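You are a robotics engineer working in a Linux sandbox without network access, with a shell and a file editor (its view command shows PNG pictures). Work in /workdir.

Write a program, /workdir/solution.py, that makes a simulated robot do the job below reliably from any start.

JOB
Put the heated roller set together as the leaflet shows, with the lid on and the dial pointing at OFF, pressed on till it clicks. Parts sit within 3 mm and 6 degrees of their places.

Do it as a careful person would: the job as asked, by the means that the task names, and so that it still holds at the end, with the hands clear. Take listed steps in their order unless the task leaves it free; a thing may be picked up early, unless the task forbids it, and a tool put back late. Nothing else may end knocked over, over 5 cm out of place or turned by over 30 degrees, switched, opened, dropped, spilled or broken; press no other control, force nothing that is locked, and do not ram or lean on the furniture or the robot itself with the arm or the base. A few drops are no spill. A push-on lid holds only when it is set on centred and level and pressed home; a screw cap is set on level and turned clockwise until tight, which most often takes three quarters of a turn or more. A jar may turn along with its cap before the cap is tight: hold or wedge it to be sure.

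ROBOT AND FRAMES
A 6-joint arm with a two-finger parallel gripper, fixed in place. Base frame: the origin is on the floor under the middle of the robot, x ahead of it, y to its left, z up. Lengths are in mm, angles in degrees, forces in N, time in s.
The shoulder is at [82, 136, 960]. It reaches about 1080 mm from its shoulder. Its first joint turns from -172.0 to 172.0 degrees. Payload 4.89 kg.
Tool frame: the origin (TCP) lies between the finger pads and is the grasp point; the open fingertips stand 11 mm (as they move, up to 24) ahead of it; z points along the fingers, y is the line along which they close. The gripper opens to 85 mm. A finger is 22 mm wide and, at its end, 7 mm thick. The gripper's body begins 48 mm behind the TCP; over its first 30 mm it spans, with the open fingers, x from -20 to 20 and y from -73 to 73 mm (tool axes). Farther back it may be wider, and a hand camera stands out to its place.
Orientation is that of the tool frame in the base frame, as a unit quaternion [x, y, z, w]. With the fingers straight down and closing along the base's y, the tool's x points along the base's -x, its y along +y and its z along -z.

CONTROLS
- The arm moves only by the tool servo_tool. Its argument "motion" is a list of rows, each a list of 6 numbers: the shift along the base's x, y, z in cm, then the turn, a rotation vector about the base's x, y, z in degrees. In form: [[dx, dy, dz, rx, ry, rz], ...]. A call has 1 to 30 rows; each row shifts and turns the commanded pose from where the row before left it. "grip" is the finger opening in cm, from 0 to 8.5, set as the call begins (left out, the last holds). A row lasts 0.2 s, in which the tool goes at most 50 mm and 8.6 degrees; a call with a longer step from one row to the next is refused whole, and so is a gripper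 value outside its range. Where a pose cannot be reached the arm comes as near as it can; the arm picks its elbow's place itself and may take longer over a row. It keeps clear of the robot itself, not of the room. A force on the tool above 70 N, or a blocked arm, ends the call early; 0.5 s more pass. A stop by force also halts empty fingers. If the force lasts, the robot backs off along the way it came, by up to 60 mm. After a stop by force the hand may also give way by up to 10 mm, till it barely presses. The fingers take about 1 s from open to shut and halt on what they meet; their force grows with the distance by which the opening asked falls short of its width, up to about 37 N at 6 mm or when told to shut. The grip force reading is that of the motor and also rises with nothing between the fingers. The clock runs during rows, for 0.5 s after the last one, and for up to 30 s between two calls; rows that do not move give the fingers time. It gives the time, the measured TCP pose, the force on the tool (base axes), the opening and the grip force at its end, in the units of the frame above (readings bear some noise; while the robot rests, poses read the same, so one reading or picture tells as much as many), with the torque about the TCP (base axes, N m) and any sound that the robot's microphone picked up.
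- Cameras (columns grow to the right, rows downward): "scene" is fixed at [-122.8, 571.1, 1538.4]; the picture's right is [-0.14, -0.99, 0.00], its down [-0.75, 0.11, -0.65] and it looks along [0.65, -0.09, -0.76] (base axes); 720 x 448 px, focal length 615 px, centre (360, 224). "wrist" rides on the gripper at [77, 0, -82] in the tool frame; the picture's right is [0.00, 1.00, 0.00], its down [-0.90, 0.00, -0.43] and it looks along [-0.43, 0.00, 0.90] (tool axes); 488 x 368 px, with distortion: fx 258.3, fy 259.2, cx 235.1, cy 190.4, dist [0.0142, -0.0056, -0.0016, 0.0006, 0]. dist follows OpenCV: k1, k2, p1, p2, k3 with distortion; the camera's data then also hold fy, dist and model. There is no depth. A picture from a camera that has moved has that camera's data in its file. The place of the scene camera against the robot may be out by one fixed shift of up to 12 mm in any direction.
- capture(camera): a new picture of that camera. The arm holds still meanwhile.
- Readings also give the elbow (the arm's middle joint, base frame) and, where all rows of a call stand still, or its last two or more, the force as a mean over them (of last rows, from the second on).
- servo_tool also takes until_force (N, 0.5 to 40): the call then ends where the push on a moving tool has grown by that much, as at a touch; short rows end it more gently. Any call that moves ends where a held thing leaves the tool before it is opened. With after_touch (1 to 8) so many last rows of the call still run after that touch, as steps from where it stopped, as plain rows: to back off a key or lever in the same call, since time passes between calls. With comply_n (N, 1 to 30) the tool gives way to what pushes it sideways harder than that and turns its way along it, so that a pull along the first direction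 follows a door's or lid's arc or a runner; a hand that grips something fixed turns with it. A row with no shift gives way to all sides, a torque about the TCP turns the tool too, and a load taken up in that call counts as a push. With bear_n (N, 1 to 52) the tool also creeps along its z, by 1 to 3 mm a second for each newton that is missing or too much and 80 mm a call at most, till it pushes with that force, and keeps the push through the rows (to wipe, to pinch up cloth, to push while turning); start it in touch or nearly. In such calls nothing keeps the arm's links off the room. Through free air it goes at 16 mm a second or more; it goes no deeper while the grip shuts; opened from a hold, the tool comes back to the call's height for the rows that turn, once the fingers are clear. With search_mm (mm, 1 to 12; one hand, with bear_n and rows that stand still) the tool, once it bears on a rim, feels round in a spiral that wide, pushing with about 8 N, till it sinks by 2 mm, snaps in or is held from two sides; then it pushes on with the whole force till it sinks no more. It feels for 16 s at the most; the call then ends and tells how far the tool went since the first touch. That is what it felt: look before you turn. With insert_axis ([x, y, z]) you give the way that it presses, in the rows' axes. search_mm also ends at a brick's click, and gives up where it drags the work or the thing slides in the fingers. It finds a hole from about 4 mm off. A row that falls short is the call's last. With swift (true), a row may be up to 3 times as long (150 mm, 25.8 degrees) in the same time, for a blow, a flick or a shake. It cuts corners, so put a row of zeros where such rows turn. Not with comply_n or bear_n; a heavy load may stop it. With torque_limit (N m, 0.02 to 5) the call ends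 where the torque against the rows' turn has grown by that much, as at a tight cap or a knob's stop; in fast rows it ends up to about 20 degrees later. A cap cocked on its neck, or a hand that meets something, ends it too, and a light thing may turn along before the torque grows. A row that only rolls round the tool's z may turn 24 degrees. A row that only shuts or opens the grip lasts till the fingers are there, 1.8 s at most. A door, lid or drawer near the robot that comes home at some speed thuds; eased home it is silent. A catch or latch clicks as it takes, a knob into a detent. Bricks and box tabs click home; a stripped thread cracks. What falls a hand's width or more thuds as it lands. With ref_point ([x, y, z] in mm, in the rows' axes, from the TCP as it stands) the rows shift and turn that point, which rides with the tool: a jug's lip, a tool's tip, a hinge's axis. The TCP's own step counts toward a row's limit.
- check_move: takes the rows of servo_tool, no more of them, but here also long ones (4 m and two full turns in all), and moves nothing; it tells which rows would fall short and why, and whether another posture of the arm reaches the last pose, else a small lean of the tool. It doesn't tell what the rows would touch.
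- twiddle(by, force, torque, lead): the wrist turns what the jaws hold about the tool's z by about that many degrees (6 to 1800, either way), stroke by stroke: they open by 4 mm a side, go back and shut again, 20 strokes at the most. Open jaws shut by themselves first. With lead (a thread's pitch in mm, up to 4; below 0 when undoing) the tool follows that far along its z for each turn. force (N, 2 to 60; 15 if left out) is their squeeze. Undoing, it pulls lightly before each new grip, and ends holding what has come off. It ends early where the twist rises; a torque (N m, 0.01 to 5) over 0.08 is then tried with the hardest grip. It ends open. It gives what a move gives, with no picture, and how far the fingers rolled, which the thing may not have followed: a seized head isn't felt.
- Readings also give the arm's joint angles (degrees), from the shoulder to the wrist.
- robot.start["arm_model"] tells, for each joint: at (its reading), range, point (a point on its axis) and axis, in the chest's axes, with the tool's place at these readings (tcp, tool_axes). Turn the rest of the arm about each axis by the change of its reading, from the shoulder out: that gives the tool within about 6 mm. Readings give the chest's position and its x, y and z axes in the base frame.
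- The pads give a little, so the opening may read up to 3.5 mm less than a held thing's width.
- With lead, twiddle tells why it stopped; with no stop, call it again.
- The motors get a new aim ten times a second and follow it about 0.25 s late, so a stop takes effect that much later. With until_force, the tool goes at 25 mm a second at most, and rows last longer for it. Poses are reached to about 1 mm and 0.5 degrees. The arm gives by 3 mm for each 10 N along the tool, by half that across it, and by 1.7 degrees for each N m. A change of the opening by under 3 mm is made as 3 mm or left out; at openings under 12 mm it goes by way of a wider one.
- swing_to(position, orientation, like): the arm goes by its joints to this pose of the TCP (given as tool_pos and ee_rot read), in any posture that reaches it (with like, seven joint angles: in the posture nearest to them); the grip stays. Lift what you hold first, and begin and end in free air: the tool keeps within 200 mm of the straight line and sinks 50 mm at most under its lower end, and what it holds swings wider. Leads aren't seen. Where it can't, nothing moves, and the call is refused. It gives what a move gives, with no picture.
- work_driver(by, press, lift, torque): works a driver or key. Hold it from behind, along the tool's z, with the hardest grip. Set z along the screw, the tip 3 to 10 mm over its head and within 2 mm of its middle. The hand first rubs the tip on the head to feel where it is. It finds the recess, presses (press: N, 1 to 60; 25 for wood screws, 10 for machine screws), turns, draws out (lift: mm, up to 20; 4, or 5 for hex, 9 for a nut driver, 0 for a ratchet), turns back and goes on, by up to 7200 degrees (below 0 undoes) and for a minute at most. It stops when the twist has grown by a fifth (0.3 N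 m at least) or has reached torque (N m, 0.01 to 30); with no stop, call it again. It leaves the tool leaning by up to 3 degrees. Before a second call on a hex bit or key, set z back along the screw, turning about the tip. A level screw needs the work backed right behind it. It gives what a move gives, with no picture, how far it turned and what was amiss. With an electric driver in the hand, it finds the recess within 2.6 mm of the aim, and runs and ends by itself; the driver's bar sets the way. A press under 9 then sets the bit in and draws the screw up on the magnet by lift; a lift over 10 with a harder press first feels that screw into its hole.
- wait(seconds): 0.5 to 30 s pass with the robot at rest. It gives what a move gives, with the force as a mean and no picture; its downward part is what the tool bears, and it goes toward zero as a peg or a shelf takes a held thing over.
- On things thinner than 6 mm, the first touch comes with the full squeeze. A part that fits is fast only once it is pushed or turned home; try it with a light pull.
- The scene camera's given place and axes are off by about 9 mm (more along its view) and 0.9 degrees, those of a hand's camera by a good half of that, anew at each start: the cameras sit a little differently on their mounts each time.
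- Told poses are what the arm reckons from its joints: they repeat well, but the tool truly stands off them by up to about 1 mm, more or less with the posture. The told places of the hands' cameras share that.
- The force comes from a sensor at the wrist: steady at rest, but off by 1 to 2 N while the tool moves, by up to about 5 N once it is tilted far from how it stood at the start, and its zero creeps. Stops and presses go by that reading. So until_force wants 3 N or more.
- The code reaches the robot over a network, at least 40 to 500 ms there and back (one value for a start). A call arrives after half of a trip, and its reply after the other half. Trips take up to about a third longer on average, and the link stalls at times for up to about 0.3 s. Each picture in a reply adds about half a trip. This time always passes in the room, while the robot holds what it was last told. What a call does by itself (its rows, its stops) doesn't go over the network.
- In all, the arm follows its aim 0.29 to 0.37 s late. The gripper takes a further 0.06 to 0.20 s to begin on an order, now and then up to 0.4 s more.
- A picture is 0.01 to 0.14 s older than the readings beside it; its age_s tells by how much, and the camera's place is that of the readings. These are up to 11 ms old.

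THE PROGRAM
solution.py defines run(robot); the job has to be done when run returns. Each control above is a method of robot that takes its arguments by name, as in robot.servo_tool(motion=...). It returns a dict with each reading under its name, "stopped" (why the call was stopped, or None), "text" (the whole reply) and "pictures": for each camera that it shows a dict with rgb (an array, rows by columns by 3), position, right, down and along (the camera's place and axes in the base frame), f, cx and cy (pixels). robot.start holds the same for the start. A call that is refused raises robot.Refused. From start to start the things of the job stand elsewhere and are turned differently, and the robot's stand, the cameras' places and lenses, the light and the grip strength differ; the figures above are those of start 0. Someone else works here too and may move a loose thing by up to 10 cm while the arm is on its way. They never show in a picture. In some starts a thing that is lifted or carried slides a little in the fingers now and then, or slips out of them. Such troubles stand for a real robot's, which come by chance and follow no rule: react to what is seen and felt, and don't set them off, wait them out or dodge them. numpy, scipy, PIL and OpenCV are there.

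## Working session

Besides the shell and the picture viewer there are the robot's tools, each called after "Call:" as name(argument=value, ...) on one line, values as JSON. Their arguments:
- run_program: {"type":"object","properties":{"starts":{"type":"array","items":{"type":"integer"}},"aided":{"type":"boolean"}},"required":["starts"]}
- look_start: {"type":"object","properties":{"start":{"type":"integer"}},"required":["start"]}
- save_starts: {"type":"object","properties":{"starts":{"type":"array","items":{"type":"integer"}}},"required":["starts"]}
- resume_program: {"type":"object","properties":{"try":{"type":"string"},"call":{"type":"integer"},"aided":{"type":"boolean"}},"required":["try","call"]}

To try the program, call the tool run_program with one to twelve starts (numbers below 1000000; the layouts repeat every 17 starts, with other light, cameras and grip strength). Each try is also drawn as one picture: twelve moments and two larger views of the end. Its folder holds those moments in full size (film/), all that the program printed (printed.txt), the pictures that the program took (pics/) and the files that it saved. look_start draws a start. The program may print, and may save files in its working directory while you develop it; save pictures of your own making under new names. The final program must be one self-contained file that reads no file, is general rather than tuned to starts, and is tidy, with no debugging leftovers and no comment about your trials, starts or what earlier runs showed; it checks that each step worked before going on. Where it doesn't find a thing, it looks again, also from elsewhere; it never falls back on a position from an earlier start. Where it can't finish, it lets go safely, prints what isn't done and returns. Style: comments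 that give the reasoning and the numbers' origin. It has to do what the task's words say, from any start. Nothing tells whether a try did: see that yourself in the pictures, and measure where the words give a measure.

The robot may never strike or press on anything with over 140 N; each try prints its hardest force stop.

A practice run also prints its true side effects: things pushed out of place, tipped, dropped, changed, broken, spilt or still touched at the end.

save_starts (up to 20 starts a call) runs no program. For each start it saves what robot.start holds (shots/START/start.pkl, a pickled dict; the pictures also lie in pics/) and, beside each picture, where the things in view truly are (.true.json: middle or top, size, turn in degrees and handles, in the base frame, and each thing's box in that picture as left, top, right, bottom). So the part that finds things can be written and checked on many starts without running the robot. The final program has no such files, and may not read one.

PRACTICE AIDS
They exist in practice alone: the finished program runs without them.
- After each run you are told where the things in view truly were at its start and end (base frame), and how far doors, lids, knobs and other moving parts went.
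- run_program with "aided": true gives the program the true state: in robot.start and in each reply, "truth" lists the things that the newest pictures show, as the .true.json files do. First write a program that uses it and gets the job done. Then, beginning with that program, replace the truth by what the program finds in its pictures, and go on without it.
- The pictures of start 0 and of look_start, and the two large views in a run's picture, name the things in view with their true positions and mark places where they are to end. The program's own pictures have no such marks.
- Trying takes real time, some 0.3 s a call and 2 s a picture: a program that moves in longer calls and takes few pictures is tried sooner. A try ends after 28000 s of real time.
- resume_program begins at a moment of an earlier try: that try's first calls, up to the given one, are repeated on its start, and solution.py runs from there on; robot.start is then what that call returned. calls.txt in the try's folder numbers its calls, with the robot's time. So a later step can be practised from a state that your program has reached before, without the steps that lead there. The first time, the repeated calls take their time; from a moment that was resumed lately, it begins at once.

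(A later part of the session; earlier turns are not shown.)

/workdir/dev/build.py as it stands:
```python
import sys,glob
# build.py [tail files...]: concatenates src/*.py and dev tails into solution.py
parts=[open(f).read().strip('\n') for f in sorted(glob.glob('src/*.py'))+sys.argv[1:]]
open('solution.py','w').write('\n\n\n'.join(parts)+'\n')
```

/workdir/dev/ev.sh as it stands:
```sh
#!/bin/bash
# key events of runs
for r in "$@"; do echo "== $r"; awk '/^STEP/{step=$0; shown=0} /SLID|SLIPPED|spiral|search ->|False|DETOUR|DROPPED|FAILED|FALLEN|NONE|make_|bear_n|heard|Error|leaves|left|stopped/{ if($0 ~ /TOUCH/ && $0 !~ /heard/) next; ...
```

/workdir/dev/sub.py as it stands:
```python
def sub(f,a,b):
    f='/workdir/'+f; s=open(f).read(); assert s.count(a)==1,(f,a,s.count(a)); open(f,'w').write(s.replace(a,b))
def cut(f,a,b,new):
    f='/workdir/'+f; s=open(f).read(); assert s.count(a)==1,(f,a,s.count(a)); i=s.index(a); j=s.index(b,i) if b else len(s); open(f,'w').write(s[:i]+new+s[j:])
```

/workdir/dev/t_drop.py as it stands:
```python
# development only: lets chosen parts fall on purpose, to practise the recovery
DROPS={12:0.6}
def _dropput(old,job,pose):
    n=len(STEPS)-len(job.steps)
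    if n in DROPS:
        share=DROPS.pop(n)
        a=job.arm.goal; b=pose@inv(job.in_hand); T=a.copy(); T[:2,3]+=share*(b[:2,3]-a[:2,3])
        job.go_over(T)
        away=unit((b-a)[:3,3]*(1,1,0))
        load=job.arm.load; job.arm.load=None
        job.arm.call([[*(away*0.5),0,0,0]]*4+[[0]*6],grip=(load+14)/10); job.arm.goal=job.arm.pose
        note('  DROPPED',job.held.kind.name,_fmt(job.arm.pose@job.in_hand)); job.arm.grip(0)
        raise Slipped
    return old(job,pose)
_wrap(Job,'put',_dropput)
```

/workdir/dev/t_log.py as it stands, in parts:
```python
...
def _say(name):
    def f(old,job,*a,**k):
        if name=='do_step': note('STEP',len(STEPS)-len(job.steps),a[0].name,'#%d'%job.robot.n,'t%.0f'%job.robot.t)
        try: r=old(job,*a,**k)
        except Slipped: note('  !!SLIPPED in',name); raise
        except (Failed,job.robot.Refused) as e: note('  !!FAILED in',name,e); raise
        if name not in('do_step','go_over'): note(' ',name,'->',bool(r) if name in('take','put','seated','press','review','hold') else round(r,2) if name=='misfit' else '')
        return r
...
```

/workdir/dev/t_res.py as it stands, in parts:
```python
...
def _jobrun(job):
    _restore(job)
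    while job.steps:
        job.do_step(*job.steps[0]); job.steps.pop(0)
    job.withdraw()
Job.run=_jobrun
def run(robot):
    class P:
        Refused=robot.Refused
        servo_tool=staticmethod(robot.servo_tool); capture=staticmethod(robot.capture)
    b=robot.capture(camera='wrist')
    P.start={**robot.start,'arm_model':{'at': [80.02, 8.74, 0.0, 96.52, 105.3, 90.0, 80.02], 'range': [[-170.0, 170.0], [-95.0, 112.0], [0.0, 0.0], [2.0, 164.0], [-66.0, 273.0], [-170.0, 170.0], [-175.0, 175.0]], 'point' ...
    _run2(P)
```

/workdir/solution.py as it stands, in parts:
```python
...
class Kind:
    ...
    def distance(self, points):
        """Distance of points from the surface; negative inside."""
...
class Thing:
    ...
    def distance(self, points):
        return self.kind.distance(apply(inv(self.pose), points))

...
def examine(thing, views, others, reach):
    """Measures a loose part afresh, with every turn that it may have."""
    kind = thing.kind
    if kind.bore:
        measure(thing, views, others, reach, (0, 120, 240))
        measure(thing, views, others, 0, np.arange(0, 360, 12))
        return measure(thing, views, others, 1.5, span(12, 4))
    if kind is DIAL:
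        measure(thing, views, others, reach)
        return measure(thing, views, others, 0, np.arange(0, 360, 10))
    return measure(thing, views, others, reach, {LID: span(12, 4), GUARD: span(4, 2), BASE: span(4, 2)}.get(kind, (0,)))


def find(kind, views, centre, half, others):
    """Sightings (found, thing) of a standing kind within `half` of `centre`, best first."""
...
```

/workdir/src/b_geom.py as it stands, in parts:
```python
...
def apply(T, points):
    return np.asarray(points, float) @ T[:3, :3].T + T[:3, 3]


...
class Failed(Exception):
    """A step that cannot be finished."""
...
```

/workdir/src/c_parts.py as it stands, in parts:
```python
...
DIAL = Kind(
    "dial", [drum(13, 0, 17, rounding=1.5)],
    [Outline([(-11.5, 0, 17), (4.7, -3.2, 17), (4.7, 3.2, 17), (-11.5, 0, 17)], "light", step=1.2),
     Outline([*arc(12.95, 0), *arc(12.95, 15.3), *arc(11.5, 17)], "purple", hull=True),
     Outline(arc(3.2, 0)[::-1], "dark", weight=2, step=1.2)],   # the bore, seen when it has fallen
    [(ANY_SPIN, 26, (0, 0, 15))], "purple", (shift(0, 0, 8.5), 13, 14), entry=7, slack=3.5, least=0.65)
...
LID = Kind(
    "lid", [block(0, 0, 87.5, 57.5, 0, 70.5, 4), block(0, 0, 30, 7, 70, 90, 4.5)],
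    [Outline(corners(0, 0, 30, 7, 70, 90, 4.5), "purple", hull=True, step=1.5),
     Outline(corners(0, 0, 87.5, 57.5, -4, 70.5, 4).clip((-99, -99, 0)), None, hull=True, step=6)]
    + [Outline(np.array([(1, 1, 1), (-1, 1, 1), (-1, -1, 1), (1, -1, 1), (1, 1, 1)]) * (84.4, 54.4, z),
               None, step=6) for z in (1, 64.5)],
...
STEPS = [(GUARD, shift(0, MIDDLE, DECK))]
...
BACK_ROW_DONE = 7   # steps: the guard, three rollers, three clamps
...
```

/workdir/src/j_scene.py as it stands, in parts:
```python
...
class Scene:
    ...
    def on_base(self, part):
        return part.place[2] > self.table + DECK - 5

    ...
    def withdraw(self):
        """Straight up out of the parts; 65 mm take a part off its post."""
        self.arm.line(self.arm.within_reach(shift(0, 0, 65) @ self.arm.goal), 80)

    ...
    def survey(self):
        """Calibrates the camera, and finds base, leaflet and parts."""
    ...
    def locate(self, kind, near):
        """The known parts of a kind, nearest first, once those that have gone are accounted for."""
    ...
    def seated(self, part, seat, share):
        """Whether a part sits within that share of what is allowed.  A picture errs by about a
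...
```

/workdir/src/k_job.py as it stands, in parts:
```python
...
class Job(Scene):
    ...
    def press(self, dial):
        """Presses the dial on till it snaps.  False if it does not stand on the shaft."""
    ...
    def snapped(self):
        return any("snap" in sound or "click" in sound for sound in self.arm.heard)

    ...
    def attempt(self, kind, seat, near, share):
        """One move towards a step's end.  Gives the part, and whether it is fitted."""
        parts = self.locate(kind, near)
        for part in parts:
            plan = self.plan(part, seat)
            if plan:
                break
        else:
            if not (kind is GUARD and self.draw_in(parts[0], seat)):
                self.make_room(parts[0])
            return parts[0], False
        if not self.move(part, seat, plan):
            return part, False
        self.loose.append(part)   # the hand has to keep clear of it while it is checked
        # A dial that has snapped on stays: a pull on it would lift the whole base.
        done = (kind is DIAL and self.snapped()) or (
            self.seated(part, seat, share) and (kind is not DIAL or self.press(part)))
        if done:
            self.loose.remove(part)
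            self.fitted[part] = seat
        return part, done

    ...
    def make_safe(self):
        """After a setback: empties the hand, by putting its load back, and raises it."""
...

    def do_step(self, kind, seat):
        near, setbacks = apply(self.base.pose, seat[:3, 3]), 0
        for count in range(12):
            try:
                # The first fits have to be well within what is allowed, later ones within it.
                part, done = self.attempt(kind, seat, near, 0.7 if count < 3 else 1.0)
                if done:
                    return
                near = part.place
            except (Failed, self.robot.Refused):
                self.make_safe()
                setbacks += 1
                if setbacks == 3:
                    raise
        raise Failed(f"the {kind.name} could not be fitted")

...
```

View /tmp/m.png

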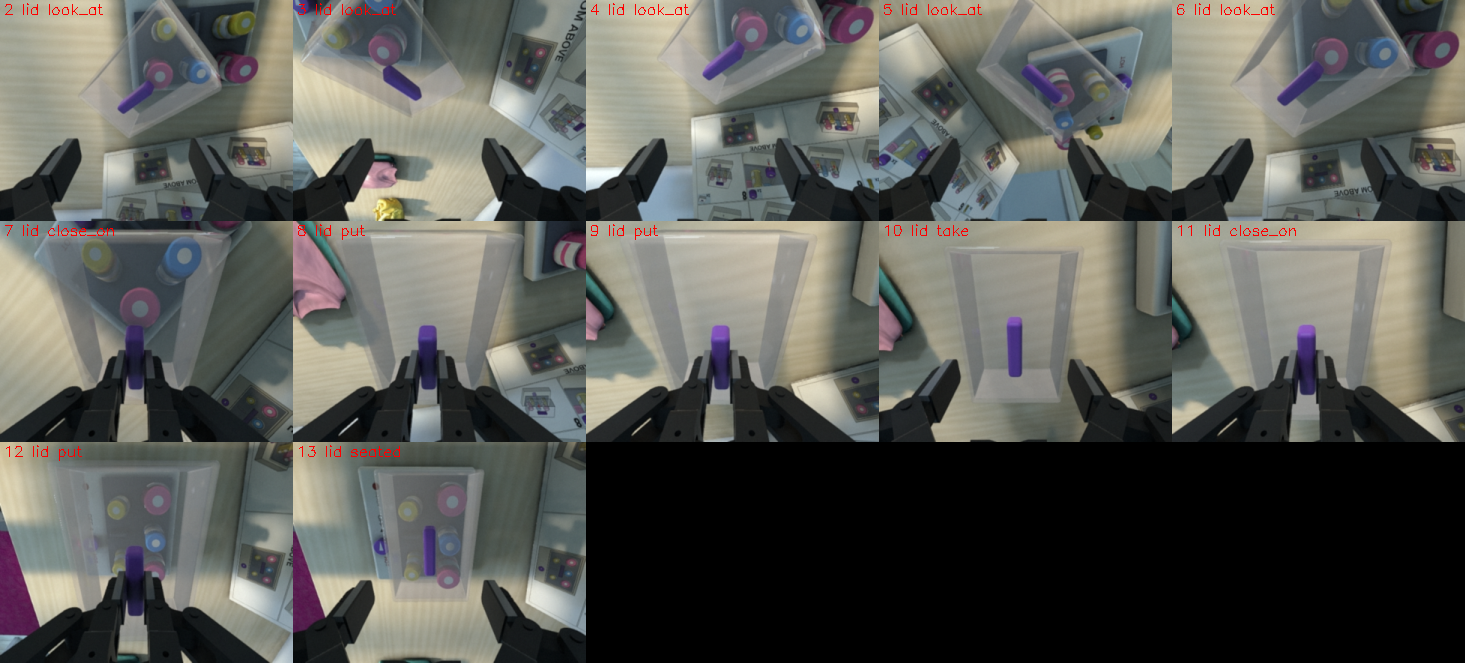

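```bash
cd /workdir && python - <<'E'
exec(open('dev/sub.py').read())
f='src/k_job.py'
sub(f,'''        parts = self.locate(kind, near)
        for part in parts:
''','''        parts = self.locate(kind, near)
        # The clamps are checked before the lid covers them, and anew if it has been on them since.
        if kind is LID and parts[0].upright and not self.on_base(parts[0]):
            self.inspect(0.85)
            parts = self.locate(kind, near)
        for part in parts:
''')
cut(f,'    def do_step(self, kind, seat):','def run(robot):','''    def do_step(self):
        """Does the first step on the list, and strikes it off."""
        kind, seat = self.steps[0]
        near, setbacks = apply(self.base.pose, seat[:3, 3]), 0
        for count in range(12):
            try:
                # The first fits have to be well within what is allowed, later ones within it.
                part, done = self.attempt(kind, seat, near, 0.7 if count < 3 else 1.0)
                if done:
                    self.steps.pop(0)
                    return
                near = part.place
            except (Failed, self.robot.Refused):
                self.make_safe()
                setbacks += 1
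                if setbacks == 3 or self.steps[0][0] is not kind:   # a clamp under it has failed
                    raise
        raise Failed(f"the {kind.name} could not be fitted")

    def inspect(self, share):
        """Fits those clamps anew that have been turned in passing."""
        for part, seat in list(self.fitted.items()):
            if part.kind.bore and not self.seated(part, seat, share):
                del self.fitted[part]
                self.loose.append(part)
                self.steps.insert(0, (part.kind, seat))
                self.do_step()

    def run(self):
        self.survey()
        for number, (kind, _) in enumerate(STEPS):
            if number == BACK_ROW_DONE:   # these clamps stand closest, and are still easy to get at
                self.inspect(0.75)
            self.do_step()
            if kind is DIAL and not self.snapped():
                self.press(list(self.fitted)[-1])
                if not self.snapped():
                    print("Not confirmed: the dial was pressed hard twice, but no click was heard.")
        self.withdraw()


''')
sub('dev/t_log.py',"a[0].name,'#%d'%job.robot.n","job.steps[0][0].name,'#%d'%job.robot.n")
sub('dev/mkres2.py',"job.do_step(*job.steps[0]); job.steps.pop(0)","job.do_step()")
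E
python dev/mkres2.py runs/030_start6815 12; python dev/build.py dev/t_log.py dev/t_drop.py dev/t_res.py
```

```text
308
```

Call:
resume_program(try="030_start6815", call=330)

```text
start 6815: the program ran to its end; ended at 900 s after 153 calls; force stops 0; side effects: none; picture: runs/032_start6815/film.png
truly, at the start (base frame, mm): heated roller base middle [542.0, 571.0, 783.0], turned -43.0 degrees; grey heat guard middle [459.0, 780.0, 754.0], turned -39.0 degrees; large heated roller middle [607.0, 364.0, 768.0], turned 124.0 degrees; large roller clamp middle [330.0, 552.0, 758.0], turned -135.0 degrees; medium heated roller middle [391.0, 688.0, 768.0], turned -29.0 degrees; medium roller clamp middle [632.0, 186.0, 758.0], turned -102.0 degrees; large heated roller middle [388.0, 504.0, 768.0], turned 80.0 degrees; large roller clamp middle [519.0, 380.0, 758.0], turned 10.0 degrees; small heated roller middle [686.0, 289.0, 768.0], turned 21.0 degrees; small roller clamp middle [360.0, 636.0, 758.0], turned -142.0 degrees; small heated roller middle [254.0, 567.0, 768.0], turned -132.0 degrees; small roller clamp middle [578.0, 711.0, 758.0], turned 122.0 degrees; clear roller lid middle [764.0, 433.0, 785.0], turned -21.0 degrees; purple heat dial middle [608.0, 285.0, 748.0], turned 169.0 degrees
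truly, at the end (base frame, mm): heated roller base middle [542.0, 571.0, 783.0], turned -43.0 degrees; grey heat guard middle [556.0, 585.0, 792.0], turned -43.0 degrees; large heated roller middle [613.0, 568.0, 812.0], turned 115.0 degrees; large roller clamp middle [536.0, 644.0, 806.0], turned -42.0 degrees; medium heated roller middle [573.0, 604.0, 812.0], turned -51.0 degrees; medium roller clamp middle [575.0, 607.0, 806.0], turned -43.0 degrees; large heated roller middle [534.0, 642.0, 812.0], turned 58.0 degrees; large roller clamp middle [615.0, 570.0, 806.0], turned -42.0 degrees; small heated roller middle [570.0, 536.0, 812.0], turned 49.0 degrees; small roller clamp middle [573.0, 538.0, 806.0], turned -44.0 degrees; small heated roller middle [506.0, 595.0, 812.0], turned -142.0 degrees; small roller clamp middle [508.0, 597.0, 806.0], turned -42.0 degrees; clear roller lid middle [556.0, 586.0, 823.0], turned -42.0 degrees; purple heat dial middle [516.0, 512.0, 787.0], turned -43.0 degrees; leaflet middle [721.0, 824.0, 873.0], turned -35.0 degrees
The roller set is put together.
pics 36 calls 152 t 900 cpu 37 {'SLID': 1, 'search ->': 1, 'False': 2, 'DETOUR': 2, 'FALLEN': 1}
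```

```bash
cd /workdir && sed -i 's/DROPS={12:0.6}/DROPS={12:0.38}/' dev/t_drop.py && python dev/build.py dev/t_log.py dev/t_drop.py dev/t_res.py
```

```text
(no output)
```

Call:
resume_program(try="030_start6815", call=330)

```text
start 6815: the program ran to its end; ended at 968 s after 181 calls; force stops 0; side effects: none; picture: runs/033_start6815/film.png
truly, at the start (base frame, mm): heated roller base middle [542.0, 571.0, 783.0], turned -43.0 degrees; grey heat guard middle [459.0, 780.0, 754.0], turned -39.0 degrees; large heated roller middle [607.0, 364.0, 768.0], turned 124.0 degrees; large roller clamp middle [330.0, 552.0, 758.0], turned -135.0 degrees; medium heated roller middle [391.0, 688.0, 768.0], turned -29.0 degrees; medium roller clamp middle [632.0, 186.0, 758.0], turned -102.0 degrees; large heated roller middle [388.0, 504.0, 768.0], turned 80.0 degrees; large roller clamp middle [519.0, 380.0, 758.0], turned 10.0 degrees; small heated roller middle [686.0, 289.0, 768.0], turned 21.0 degrees; small roller clamp middle [360.0, 636.0, 758.0], turned -142.0 degrees; small heated roller middle [254.0, 567.0, 768.0], turned -132.0 degrees; small roller clamp middle [578.0, 711.0, 758.0], turned 122.0 degrees; clear roller lid middle [764.0, 433.0, 785.0], turned -21.0 degrees; purple heat dial middle [608.0, 285.0, 748.0], turned 169.0 degrees
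truly, at the end (base frame, mm): heated roller base middle [542.0, 571.0, 783.0], turned -43.0 degrees; grey heat guard middle [555.0, 585.0, 792.0], turned -43.0 degrees; large heated roller middle [614.0, 568.0, 812.0], turned 115.0 degrees; large roller clamp middle [536.0, 643.0, 806.0], turned -43.0 degrees; medium heated roller middle [573.0, 604.0, 812.0], turned -51.0 degrees; medium roller clamp middle [575.0, 606.0, 806.0], turned -43.0 degrees; large heated roller middle [534.0, 641.0, 812.0], turned 56.0 degrees; large roller clamp middle [616.0, 569.0, 806.0], turned -42.0 degrees; small heated roller middle [570.0, 535.0, 812.0], turned 63.0 degrees; small roller clamp middle [572.0, 536.0, 806.0], turned -42.0 degrees; small heated roller middle [506.0, 595.0, 812.0], turned -142.0 degrees; small roller clamp middle [508.0, 597.0, 806.0], turned -42.0 degrees; clear roller lid middle [556.0, 585.0, 823.0], turned -43.0 degrees; purple heat dial middle [516.0, 512.0, 787.0], turned -43.0 degrees; leaflet middle [721.0, 824.0, 873.0], turned -35.0 degrees
The roller set is put together.
pics 47 calls 180 t 968 cpu 54 {'SLID': 1, 'search ->': 1, 'False': 2, 'DETOUR': 2, 'FALLEN': 7}
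```

```bash
cd /workdir && W=170 dev/ev.sh runs/033_start6815; sed -i 's/DROPS={12:0.38}/DROPS={12:0.85}/' dev/t_drop.py && python dev/build.py dev/t_log.py dev/t_drop.py dev/t_res.py
```

```text
== runs/033_start6815
STEP 12 lid #0 t0
  DROPPED lid (669.0 502.7 856.4 y158.5 t0.1)
    FALLEN lid [727.1 570.6 747.8] None None cpu 4.2
    FALLEN lid [652.1 580.3 747.8] None None cpu 4.3
    FALLEN lid [726.5 475.2 747.8] None None cpu 2.7
    FALLEN lid [784.  616.4 747.8] None None cpu 0.4
    FALLEN lid [768.4 691.9 747.8] None None cpu 0.3
    FALLEN lid [771.4 512.3 747.8] None None cpu 4.7
    FALLEN lid [669.1 502.6 901.5] (661.9 539.9 782.2 y-179.9 t28.8)  cpu 3.8
  search -> 
    plan cost 3 w 14/34 spin 0 lean 9>20 roll 29 spare 35 DETOUR (661.9 539.9 782.2 y-179.9 t28.8)(724.1 486.8 739.8 y-150.0 t0.0) cpu 0.1
    plan cost 3 w 14/34 spin 0 lean 9>20 roll 30 spare 35 DETOUR (661.9 540.6 782.2 y179.3 t28.8)(724.1 486.9 739.8 y-150.0 t0.0) cpu 0.1
    grip SLID foot [ 0.7  0.1 -0.8] rot [-0.1  0.6 -0.2] 
  seated -> False
STEP 11 medium clamp #98 t828
  seated -> False
```

Call:
resume_program(try="030_start6815", call=330)

```text
start 6815: the program ran to its end; ended at 815 s after 105 calls; force stops 0; side effects: none; picture: runs/034_start6815/film.png
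truly, at the start (base frame, mm): heated roller base middle [542.0, 571.0, 783.0], turned -43.0 degrees; grey heat guard middle [459.0, 780.0, 754.0], turned -39.0 degrees; large heated roller middle [607.0, 364.0, 768.0], turned 124.0 degrees; large roller clamp middle [330.0, 552.0, 758.0], turned -135.0 degrees; medium heated roller middle [391.0, 688.0, 768.0], turned -29.0 degrees; medium roller clamp middle [632.0, 186.0, 758.0], turned -102.0 degrees; large heated roller middle [388.0, 504.0, 768.0], turned 80.0 degrees; large roller clamp middle [519.0, 380.0, 758.0], turned 10.0 degrees; small heated roller middle [686.0, 289.0, 768.0], turned 21.0 degrees; small roller clamp middle [360.0, 636.0, 758.0], turned -142.0 degrees; small heated roller middle [254.0, 567.0, 768.0], turned -132.0 degrees; small roller clamp middle [578.0, 711.0, 758.0], turned 122.0 degrees; clear roller lid middle [764.0, 433.0, 785.0], turned -21.0 degrees; purple heat dial middle [608.0, 285.0, 748.0], turned 169.0 degrees
truly, at the end (base frame, mm): heated roller base middle [542.0, 571.0, 783.0], turned -43.0 degrees; grey heat guard middle [555.0, 585.0, 792.0], turned -43.0 degrees; large heated roller middle [613.0, 568.0, 812.0], turned 115.0 degrees; large roller clamp middle [534.0, 644.0, 806.0], turned -46.0 degrees; medium heated roller middle [574.0, 604.0, 812.0], turned -52.0 degrees; medium roller clamp middle [575.0, 605.0, 806.0], turned -39.0 degrees; large heated roller middle [534.0, 642.0, 812.0], turned 56.0 degrees; large roller clamp middle [615.0, 569.0, 806.0], turned -42.0 degrees; small heated roller middle [570.0, 535.0, 812.0], turned 48.0 degrees; small roller clamp middle [572.0, 536.0, 806.0], turned -45.0 degrees; small heated roller middle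 [505.0, 596.0, 812.0], turned -144.0 degrees; small roller clamp middle [506.0, 598.0, 806.0], turned -46.0 degrees; clear roller lid middle [555.0, 585.0, 823.0], turned -43.0 degrees; purple heat dial middle [516.0, 512.0, 787.0], turned -43.0 degrees; leaflet middle [721.0, 824.0, 873.0], turned -35.0 degrees
The roller set is put together.
pics 28 calls 104 t 815 cpu 26 {'search ->': 1, 'DETOUR': 2, 'FALLEN': 2}
```

```bash
cd /workdir && W=170 dev/ev.sh runs/034_start6815
```

```text
== runs/034_start6815
STEP 12 lid #0 t0
  DROPPED lid (571.1 573.4 856.3 y158.5 t0.1)
    FALLEN lid [699.1 558.3 747.8] None None cpu 5.4
    FALLEN lid [662.2 597.1 747.8] (618.0 559.3 777.6 y167.0 t23.1)  cpu 5.8
  search -> 
    plan cost 4 w 14/34 spin 0 lean 13>10 roll 43 spare 51 DETOUR (618.0 559.3 777.6 y167.0 t23.1)(764.5 433.2 739.8 y-150.0 t0.0) cpu 0.0
    plan cost 4 w 14/34 spin 0 lean 13>10 roll 43 spare 51 DETOUR (617.8 559.1 777.6 y167.2 t23.1)(764.5 433.2 739.8 y-150.0 t0.0) cpu 0.0
```

```bash
cd /workdir && for r in runs/01[1-8]_* runs/020_* runs/022_* runs/029_* runs/030_*; do [ -f $r/notes.txt ] && awk -v r=$r '/^STEP/{s=$2" "$3" "$4} /SLIPPED in (take|put)|take -> False|search ->/{sub(/^ +/,""); o=o" ["s": "$0"]"} END{if(o) print r,substr(o,1,230)}' $r/notes.txt; done; W=150 dev/ev.sh runs/030_start6808 runs/030_start6801 runs/030_start6810
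```

```text
runs/012_start0  [1 medium roller: take -> False] [1 medium roller: take -> False]
runs/013_start1  [0 guard #19: take -> False] [0 guard #19: take -> False] [0 guard #19: take -> False] [0 guard #19: take -> False] [0 guard #19: take -> False] [0 guard #19: take -> False] [0 guard #19: take -> False] [0 guard #19: take -> Fals
runs/013_start2  [10 small clamp: take -> False] [10 small clamp: take -> False] [10 small clamp: search -> ] [12 lid #415: take -> False] [12 lid #415: search -> ]
runs/013_start3  [1 medium roller: take -> False] [1 medium roller: take -> False]
runs/013_start4  [0 guard #32: !!SLIPPED in take] [0 guard #32: search -> ]
runs/015_start9  [7 small roller: take -> False] [7 small roller: take -> False]
runs/016_start10  [0 guard #19: take -> False] [0 guard #19: take -> False]
runs/017_start16  [3 large roller: take -> False] [3 large roller: take -> False]
runs/017_start2  [3 large roller: take -> False] [3 large roller: take -> False]
runs/020_start1701  [0 guard #19: take -> False] [0 guard #19: take -> False]
runs/020_start1713  [9 small clamp: take -> False] [9 small clamp: take -> False]
runs/020_start1714  [2 large roller: take -> False] [2 large roller: take -> False]
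runs/020_start1716  [5 large clamp: take -> False] [5 large clamp: take -> False] [5 large clamp: take -> False] [5 large clamp: take -> False]
runs/022_start3405  [4 medium clamp: take -> False] [4 medium clamp: take -> False] [4 medium clamp: search -> ] [12 lid #351: !!SLIPPED in take] [12 lid #351: search -> ]
runs/022_start3409  [1 medium roller: take -> False] [1 medium roller: take -> False]
runs/022_start3412  [6 large clamp: take -> False] [6 large clamp: take -> False]
runs/029_start224  [3 large roller: take -> False] [3 large roller: take -> False]
runs/030_start6801  [5 large clamp: take -> False] [5 large clamp: take -> False]
runs/030_start6806  [2 large roller: take -> False]
runs/030_start6808  [12 lid #346: !!SLIPPED in put] [12 lid #346: search -> ]
runs/030_start6810  [2 large roller: take -> False] [2 large roller: take -> False]
runs/030_start6815  [1 medium roller: take -> False]
== runs/030_start6808
STEP 6 large clamp #161 t388
    grip SLID foot [ 1.9  0.5 -1.2] rot [-0.4  2.  -1.5] 
STEP 11 dial #286 t666
    #309 t726 [534.0, 602.3, 808.5] F [-0.8, -0.2, 1.6] w 25.9  ['the tool went since the first touch: [0.6, 1.3, -7.3]', ' 2: it sank and bears again
  spiral -> 
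    #329 t766 [534.5, 603.5, 819.4] F [-5.9, -4.8, 22.6] w 0.0 {} ['heard: snap']
STEP 12 lid #346 t798
    #359 t826 [776.2, 518.7, 948.2] F [-1.1, -0.3, 0.0] w 0.0 {} [' 4: the held thing left the tool; the commanded pose is now the measured one']
  !!SLIPPED in go_over
  !!SLIPPED in put
  search -> 
== runs/030_start6801
STEP 5 large clamp #131 t308
  take -> False
  take -> False
STEP 11 dial #291 t637
    grip SLID foot [ 0.7  0.1 -1.8] rot [ 0.  -2.9 -0.8] 
    #314 t689 [564.6, 584.2, 809.1] F [-1.4, 0.9, 2.0] w 25.6  ['the tool went since the first touch: [-1.0, -0.2, -6.3]', ' 2: it sank and bears agai
  spiral -> 
    #331 t721 [564.1, 583.5, 819.5] F [-8.2, -5.9, 38.6] w 0.0 {} ['heard: snap']
== runs/030_start6810
STEP 2 large roller #65 t142
  take -> False
  take -> False
STEP 9 small clamp #249 t490
    grip SLID foot [ 1.   0.1 -1. ] rot [-0.3  1.  15.3] 
STEP 11 dial #303 t590
    #326 t636 [510.5, 473.4, 807.7] F [0.3, 0.7, 0.9] w 25.6  ['the tool went since the first touch: [-0.8, -0.3, -6.8]', ' 2: it sank and bears again
  spiral -> 
    #340 t662 [510.9, 473.2, 818.8] F [-4.9, -2.7, 24.6] w 0.0 {} ['heard: snap']
```

```bash
cd /workdir && cat dev/t_mc.py; echo ------; cat dev/t_mc2.py; echo -----; cat dev/t_plan.py | head -40; cat dev/d0.py | head -30; for r in runs/01[5-8]_* runs/020_* runs/022_* runs/029_* runs/030_*; do grep -B8 "take -> False" $r/notes.txt | grep "examine\|find .* \[(" | head -2 | sed -e 's/err.*//' | cut -c1-110 | tr '\n' '|'; done | tr '|' '\n' | head -50
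```

```text
import sys; A=sys.argv[1:]; __name__='x'
exec(open('/workdir/dev/t_plan.py').read())
leaf=pickle.load(open('/tmp/leaf.pkl','rb')); rng=np.random.default_rng(int(A[0])); out=[]
for n in range(int(A[0]),17,2):
    J=job_of(n,Thing(LEAFLET,leaf[n]) if leaf.get(n) is not None else None)
    for step,(kind,seat) in enumerate(STEPS):
        c=[t for t in J.loose if t.kind is kind]
        if not c: J.fitted[Thing(kind,J.base.pose@seat)]=seat; continue
        part=c[0]; home=part.pose
        for a in np.arange(0,360,45)+rng.uniform(0,45):
            part.pose=shift(rng.uniform(50,100)*direction(a))@home
            others=J.things(part); box=part.surface()
            if min(o.distance(box).min() for o in others)<2: continue
            seats=[J.base.pose@seat@turn(y) for y in np.arange(0.,360,kind.period)]
            P=Plan(J.arm,part,seats,others,J.table); how='direct'
            if not P:
                P=Plan(J.arm,part,stops(kind,[turn(y) for y in np.arange(0.,360,30)],J.free_spots(part),others,J.table),others,J.table); how='detour' if P else 'NONE'
            near=min(others,key=lambda o:o.distance(box).min())
            out.append((n,step,kind.name,how,P.cost,part.pose,near.kind.name,near.distance(box).min(),norm((part.place-J.arm.root)[:2])))
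        part.pose=home
        J.loose.remove(part); J.vacated.append(part.place); J.fitted[Thing(kind,J.base.pose@seat)]=seat
pickle.dump(out,open(f'/tmp/mc{A[0]}.pkl','wb'))
------
import pickle,collections,numpy as np
o=pickle.load(open('/tmp/mc0.pkl','rb'))+pickle.load(open('/tmp/mc1.pkl','rb'))
for k in sorted({x[2] for x in o}):
    r=[x for x in o if x[2]==k]; print(k,len(r),dict(collections.Counter(x[3] for x in r)),'cost>45:',sum(45<x[4]<1e9 for x in r))
for x in o:
    if x[3]=='NONE': print(x[0],x[2],x[5][:2,3].round(),x[6],round(x[7]),'r',round(x[8]))
-----
exec(open('/workdir/dev/d0.py').read())
class R: pass
def truth(n):
    ts={}
    for f in glob.glob(f'/workdir/shots/{n}/pics/*.true.json'):
        for t in json.load(open(f))['things']: ts[t['name'],tuple(t['centre'])]=t
    return ts
def job_of(n,leaf=None):
    r=R(); r.start=pickle.load(open(f'/workdir/shots/{n}/start.pkl','rb')); J=Job(r)
    th=true_things(truth(n).values()); J.base=[t for t in th if t.kind is BASE][0]; J.loose=[t for t in th if t is not J.base]; J.leaflet=leaf
    return J
if __name__=='__main__':
  import os
  if not os.path.exists('/tmp/leaf.pkl'):
    leaf={}
    for run in SURV+['runs/015_start12']:
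        n=int(run.split('start')[1]); vs,th,z,_=survey_of(run); l=find_leaflet(vs,[t for t in th if t.kind is BASE][0]); leaf[n]=l and l.pose
    pickle.dump(leaf,open('/tmp/leaf.pkl','wb'))
  leaf=pickle.load(open('/tmp/leaf.pkl','rb'))
  for n in range(17):
    J=job_of(n,Thing(LEAFLET,leaf[n]) if leaf.get(n) is not None else None)
    s='%2d(%d%s)'%(n,len(J.loose),'L' if J.leaflet else ''); t0=time.time()
    for kind,seat in STEPS:
        c=[t for t in J.loose if t.kind is kind]
        if not c: s+=' --'; J.fitted[Thing(kind,J.base.pose@seat)]=seat; continue
        part=c[0]
        P=J.plan(part,seat)
        if P: s+=' %s%.0f/%.0f%s'%(kind.name[-1],P.cost,180-tilt(P.grasp),'' if P.seats else 'D')
        else: s+=' '+kind.name+' NONE'
        J.loose.remove(part); J.vacated.append(part.place); J.fitted[Thing(kind,J.base.pose@seat)]=seat
    print(s,'%.1fs'%(time.time()-t0),flush=True)
import sys,glob,pickle,time,json
exec('\n'.join(open(f).read() for f in sorted(glob.glob('/workdir/src/*.py'))))
SURV=sorted(glob.glob('/workdir/runs/01[01]_start*'),key=lambda s:int(s.split('start')[1]))
def load(run): return pickle.load(open(run+'/log.pkl','rb'))
def kind_of(n):
    for i,s in enumerate(('large','medium','small')):
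        if n.startswith(s): return CLAMPS[i] if 'clamp' in n else ROLLERS[i]
    for k,v in (('base',BASE),('guard',GUARD),('lid',LID),('dial',DIAL)):
        if k in n: return v
def true_things(ts):
    out=[]
    for t in ts:
        k=kind_of(t['name'])
        if k is None: continue
        T=shift(t['centre'][0],t['centre'][1],t['foot_top_z'][0])@turn(t['yaw'])
        if k.bore: T=T@shift(0,-k.radius*0.14,0)
        out.append(Thing(k,T))
    return out
def draw(view,edges,sc=3,moves=None,im=None):
    im=cv2.resize(view.rgb.astype(np.uint8)[:,:,::-1],None,fx=sc,fy=sc,interpolation=cv2.INTER_CUBIC) if im is None else im
    for e in edges:
        if not len(e.points): continue
        o,m=e.seek(e.points,1.5)
        for p,oo,mm in zip(view.project(e.points),o,m):
            q=((p+.5)*sc-.5)*8
            cv2.circle(im,(int(q[0]),int(q[1])),8,(0,255,0) if abs(oo)<1 and mm>.3 else (0,0,255),-1,cv2.LINE_AA,3)
    return im
def montage(ims,cols,out='/tmp/m.png'):
    H=max(i.shape[0] for i in ims);W=max(i.shape[1] for i in ims)
    ims=[cv2.copyMakeBorder(i,0,H-i.shape[0],0,W-i.shape[1],0) for i in ims]
    examine small roller 0.93 (755.1 445.8 739.7 y163.1 t0.0) moved [-0.2  0.1 -0. ] 1.0 
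    examine small roller 0.03 (751.1 451.4 739.7 y163.1 t0.0) moved [-4.1  5.7 -0. ] 0.0 
    examine guard 0.94 (470.5 777.5 740.1 y-42.2 t0.0) moved [-0.6  0.1 -0. ] -0.1 
    examine guard 0.08 (476.5 772.3 740.1 y-37.5 t0.0) moved [ 6.  -5.3  0. ] 4.6 
    examine large roller 0.92 (298.5 734.3 740.1 y122.6 t0.0) moved [-0.4  0.1 -0. ] -1.3 
    examine large roller 0.01 (293.2 732.6 740.1 y122.6 t0.0) moved [-5.3 -1.7  0. ] -0.0 
    examine large roller 0.92 (729.5 34.6 740.1 y117.2 t0.0) moved [ 0.4 -0.2 -0. ] 0.9 
    examine large roller 0.02 (728.2 40.8 740.1 y117.2 t0.0) moved [-1.3  6.2  0. ] -0.0 
    find small clamp [(0.73, '(600.4 392.1 739.6 y-130.6 t0.0)'), (0.69, '(391.3 584.0 739.6 y57.3 t0.0)')]
    examine guard 0.92 (566.9 891.0 739.6 y25.6 t0.0) moved [-0.   0.3 -0. ] 0.1 
    examine small clamp 0.74 (532.3 417.2 738.7 y-177.8 t0.0) moved [-1.3 -0.4  0. ] -2.0 
    examine small clamp 0.11 (535.2 413.1 738.7 y-176.1 t0.0) moved [ 2.9 -4.2  0. ] 1.7 
    examine large roller 0.93 (452.6 449.8 740.5 y146.7 t0.0) moved [-0.1 -0.2 -0. ] -0.5 
    examine large roller 0.01 (446.7 454.5 740.5 y146.7 t0.0) moved [-5.9  4.7  0. ] 0.0 
    examine large clamp 0.91 (522.9 535.3 739.9 y-110.5 t0.0) moved [0.5 0.3 0. ] -3.2 
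    examine large clamp 0.22 (530.7 544.0 739.9 y-1.0 t0.0) moved [ 7.8  8.6 -0. ] 109.5 
    examine medium clamp 0.86 (497.7 395.9 739.9 y6.4 t0.0) moved [-0.1  0.1  0. ] -5.2 
    examine medium clamp 0.07 (492.0 396.2 739.9 y6.2 t0.0) moved [-5.7  0.2 -0. ] -0.2 
    examine medium roller 0.9 (346.0 772.5 740.9 y128.5 t0.0) moved [-0.4 -0.2 -0. ] -0.4 
    examine medium roller 0.05 (352.5 777.5 740.9 y128.5 t0.0) moved [6.5 5.  0. ] 0.0 
    examine large clamp 0.79 (453.1 411.5 739.6 y167.8 t0.0) moved [ 0.  -0.2  0. ] -1.0 
    examine large clamp 0.04 (460.6 414.6 739.6 y168.2 t0.0) moved [ 7.4  3.1 -0. ] 0.4 
    examine large roller 0.92 (126.3 -620.7 739.6 y-144.7 t0.0) moved [ 0.1 -0.3 -0. ] 0.8 
    examine large roller 0.01 (132.6 -615.4 739.6 y-144.7 t0.0) moved [6.3 5.2 0. ] -0.0 
    examine large clamp 0.85 (370.4 766.3 740.2 y-64.9 t0.0) moved [-0.5 -0.1  0. ] 3.8 
    examine large clamp 0.19 (366.6 764.7 740.2 y-61.6 t0.0) moved [-3.8 -1.7  0. ] 3.3 
    examine large roller 0.01 (447.3 430.1 739.7 y51.5 t0.0) moved [ 5.  -6.3  0. ] 0.0 
    find large roller [(0.99, '(485.5 523.4 739.7 y49.0 t0.0)')]
    examine large roller 0.92 (333.5 519.8 739.7 y143.5 t0.0) moved [-0.5 -0.  -0. ] 1.3 
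    examine large roller 0.01 (335.4 523.9 739.7 y143.5 t0.0) moved [1.9 4.1 0. ] 0.0 
    examine medium roller 0.13 (389.4 687.5 739.8 y108.6 t0.0) moved [-1.9 -0.7  0. ] -0.1 
    find medium roller [(0.91, '(395.6 759.7 739.8 y69.0 t0.0)')]grep: runs/018_start14/notes.txt: No such file or directory
```

```bash
cd /workdir && ls /tmp/leaf.pkl && (OMP_NUM_THREADS=1 python dev/t_mc.py 0 & OMP_NUM_THREADS=1 python dev/t_mc.py 1; wait) && python dev/t_mc2.py
```

```text
/tmp/leaf.pkl
dial 133 {'direct': 133} cost>45: 0
guard 79 {'direct': 72, 'NONE': 5, 'detour': 2} cost>45: 2
large clamp 223 {'direct': 217, 'NONE': 4, 'detour': 2} cost>45: 3
large roller 196 {'direct': 196} cost>45: 0
lid 125 {'direct': 125} cost>45: 0
medium clamp 81 {'direct': 81} cost>45: 1
medium roller 105 {'direct': 105} cost>45: 0
small clamp 218 {'direct': 216, 'detour': 1, 'NONE': 1} cost>45: 1
small roller 247 {'direct': 247} cost>45: 0
6 guard [448. 945.] leaflet 22 r 1021
14 guard [417. 697.] medium roller 12 r 784
1 guard [657. 930.] base 82 r 1105
1 guard [588. 945.] base 114 r 1083
1 guard [529. 982.] large clamp 151 r 1088
11 large clamp [678. 884.] leaflet 15 r 1079
11 large clamp [643. 933.] leaflet 69 r 1100
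11 large clamp [587. 942.] leaflet 113 r 1079
11 small clamp [659. 869.] leaflet 13 r 1055
13 large clamp [513. 971.] leaflet 167 r 1071
```

```bash
cd /workdir && python dev/build.py && python -m py_compile solution.py && wc solution.py && grep -n "print(\|open(\|truth\|debug\|pickle\|TODO" solution.py; grep -n -i "#.*\b\(tried\|trial\|earlier\|starts\|layout\|runs\)\b" solution.py; awk 'length>125' solution.py | wc -l; python - <<'E'
import ast,re
s=open('/workdir/solution.py').read(); t=ast.parse(s)
names=[n.name for n in ast.walk(t) if isinstance(n,(ast.FunctionDef,ast.ClassDef))]
names+=[x.id for n in t.body if isinstance(n,ast.Assign) for y in n.targets for x in ast.walk(y) if isinstance(x,ast.Name)]
print([n for n in names if len(re.findall(r'\b'+n+r'\b',s))<2])
E
sed -n 1,22p solution.py; sed -n '/^def run(robot)/,$p' solution.py
```

```text
  2009  12878 100668 solution.py
1994:                    print("Not confirmed: the dial was pressed hard twice, but no click was heard.")
2002:        print("The roller set is put together.")
2009:        print(f"Not done: {reason}.  Still to fit:", ", ".join(kind.name for kind, _ in job.steps))
1
['__bool__']
"""Puts the heated roller set together: guard, back rollers, their clamps, front
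rollers, their clamps, dial (at OFF, pressed till it snaps), lid.

The scene camera only says roughly where the set lies.  All measuring is done with the wrist
camera, by fitting the parts' known outlines to its pictures; its mount is first calibrated on
the rollers' white discs and the open pads.  Every part is measured before it is taken, again
in the fingers before it is fitted, and once more in its seat.  A part that has been moved is
looked for, one that has fallen is stood up again, and one that sits askew is fitted anew.

Lengths are in mm, angles in degrees, forces in N.  Poses are 4 x 4 matrices.
"""
import contextlib
import itertools

import cv2
import numpy as np
from scipy import ndimage
from scipy.optimize import least_squares
from scipy.spatial.transform import Rotation


# ---------------------------------------------------------------- geometry
def run(robot):
    job = Job(robot)
    try:
        job.run()
        print("The roller set is put together.")
    except (Failed, robot.Refused) as reason:
        if job.held:
            job.arm.load = None
            job.feel(shift(0, 0, job.table - job.arm.goal[2, 3]) @ job.arm.goal)
            job.arm.grip(job.arm.width + RELEASE)
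            job.withdraw()
        print(f"Not done: {reason}.  Still to fit:", ", ".join(kind.name for kind, _ in job.steps))
```

```bash
cd /workdir && grep -h "#\|\"\"\"" src/d_view.py src/f_fit.py src/g_calibrate.py src/h_find.py | sed -e 's/^ *//' | cut -c1-150; awk 'length>125' solution.py; cp solution.py /tmp/final_candidate.py
```

```text
# ---------------------------------------------------------------- pictures
# Hue range and least saturation of the parts' colours; daylight shifts hues by 15 degrees.
"""One picture with its camera.  For the hand's camera, `tool` and `width` say where the
fingers were."""
"""Applies a calibration: the camera's told pose on the tool, and its true pose in the
frame of the told one.  The camera's pose is told more finely than the tool's."""
"""Pixels per mm at a point."""
"""Where the hand is not in the way."""
"""A picture that is high where a surface has the named look."""
"""Gradients of a shade; for None, of the three colours relative to the brightness."""
"""Connected patches of a mask, each as its pixels (column, row)."""
"""Middle of the densest group of roller-sized coloured spots within the arm's reach."""
# A dial shows about 550 square mm, a large roller about 2300.
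# ---------------------------------------------------------------- fitting outlines to pictures
"""Whether rays from the points pass through a thing within the given length."""
# March by the distance to the surface, but at least half a clamp's wall.
"""From 0 for none to 1 for a clear edge.  Wood grain stays under 2 % per pixel."""
"""The points on the outlines of some things that one picture should show."""
# A hull also spans a clamp's gap, where there is nothing to see.
"""For trial positions (..., point, 2): contrast across the line, and how much it
looks like the wanted edge (0 to 1)."""
"""Distance in pixels along each normal to the nearest good edge, and its merit."""
"""Score (0 to 1) of each of many trial motions."""
"""Motions in a frame, for all combinations of the values given for its six freedoms."""
"""The motion that lays the outlines on the pictures' edges, by robust least squares.
outlines that was found within a pixel."""
# An edge is good to about 0.4 pixels; neighbours err alike, so four count as one.
# ---------------------------------------------------------------- calibrating the hand's camera
"""The white discs on the rollers: their rough places, and (view, number, pixel) for each
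time that one was seen."""
# Told places err by up to 20 mm; rollers stand 60 mm and more apart.
"""The camera's told mount, its correction, and the table's height; None if the views do
fixes all but the camera's distance along the tool; the open pads in the picture fix that."""
# In the mean of all pictures the room is washed out and only the hand is sharp.
# Pixels are good to 0.3; the mount is out by some 5 mm (8 along its view) and 0.5 degrees.
# ---------------------------------------------------------------- finding the parts
"""A picture laid out on the level of `centre`: values, where they are valid, and places."""
"""A clamp's top is a thin bright ring that all views put in the same place."""
"""The guard is a slate rectangle with a lighter border; either way round, so far."""
"""The base is told by its dark red lamp, and its turn by the marks in line with that."""
# Redder than the surroundings, whatever the colour of the light; the lamp is 75 square mm.
"""Rollers, the dial and the lid's handle are patches of colour of a known size."""
"""Moves a thing, with those that ride on it, to where the pictures show it, searching `reach`
was found there (0 to 1), or None if too little of it is in view to tell."""
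# Seen from behind or from straight above, a clamp scores alike within 0.01 over 20 degrees.
"""Measures a loose part afresh, with every turn that it may have."""
"""Sightings (found, thing) of a standing kind within `half` of `centre`, best first."""
"""Points over the table whose look is matched between two views: mostly the leaflet's print."""
"""The leaflet is the one tall thing near the set.  Planes of its lean that hold many points
of the print are tried in turn, till the board's outline is found in one."""
points = points[points[:, 2] < -80]   # the base stands clear of it, in front
# A heap of points on one part counts less than as many that are spread out.
"""Slides the board along its foot to where its sides show, then fits its outline."""
        sunk = min(points[:, 2].min() + 3 - table, *(other.distance(points).min() for other in others if other.kind is not LID))
```

```bash
cd /workdir && python - <<'E'
exec(open('dev/sub.py').read())
sub('src/h_tumble.py','''        sunk = min(points[:, 2].min() + 3 - table, *(other.distance(points).min() for other in others if other.kind is not LID))
''','''        sunk = min(points[:, 2].min() + 3 - table,
                   *(other.distance(points).min() for other in others if other.kind is not LID))
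''')
f='src/k_job.py'
sub(f,'''    def run(self):
        self.survey()
''','''    def run(self):
        """Does all steps.  Gives whether the dial was heard to snap on."""
        self.survey()
        clicked = False
''')
sub(f,'''            if kind is DIAL and not self.snapped():
                self.press(list(self.fitted)[-1])
                if not self.snapped():
                    print("Not confirmed: the dial was pressed hard twice, but no click was heard.")
        self.withdraw()
''','''            if kind is DIAL:
                if not self.snapped():
                    self.press(list(self.fitted)[-1])
                clicked = self.snapped()
        self.withdraw()
        return clicked
''')
sub(f,'''        job.run()
        print("The roller set is put together.")
''','''        if job.run():
            print("The roller set is put together.")
        else:
            print("Not done: all parts are in place, but the dial did not click, though pressed hard twice.")
''')
E
python dev/build.py && python -m py_compile solution.py && md5sum solution.py && tail -32 solution.py
```

```text
23809d46380b5718cbba4a17274b27cd  solution.py
                self.do_step()

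    def run(self):
        """Does all steps.  Gives whether the dial was heard to snap on."""
        self.survey()
        clicked = False
        for number, (kind, _) in enumerate(STEPS):
            if number == BACK_ROW_DONE:   # these clamps stand closest, and are still easy to get at
                self.inspect(0.75)
            self.do_step()
            if kind is DIAL:
                if not self.snapped():
                    self.press(list(self.fitted)[-1])
                clicked = self.snapped()
        self.withdraw()
        return clicked


def run(robot):
    job = Job(robot)
    try:
        if job.run():
            print("The roller set is put together.")
        else:
            print("Not done: all parts are in place, but the dial did not click, though pressed hard twice.")
    except (Failed, robot.Refused) as reason:
        if job.held:
            job.arm.load = None
            job.feel(shift(0, 0, job.table - job.arm.goal[2, 3]) @ job.arm.goal)
            job.arm.grip(job.arm.width + RELEASE)
            job.withdraw()
        print(f"Not done: {reason}.  Still to fit:", ", ".join(kind.name for kind, _ in job.steps))
```

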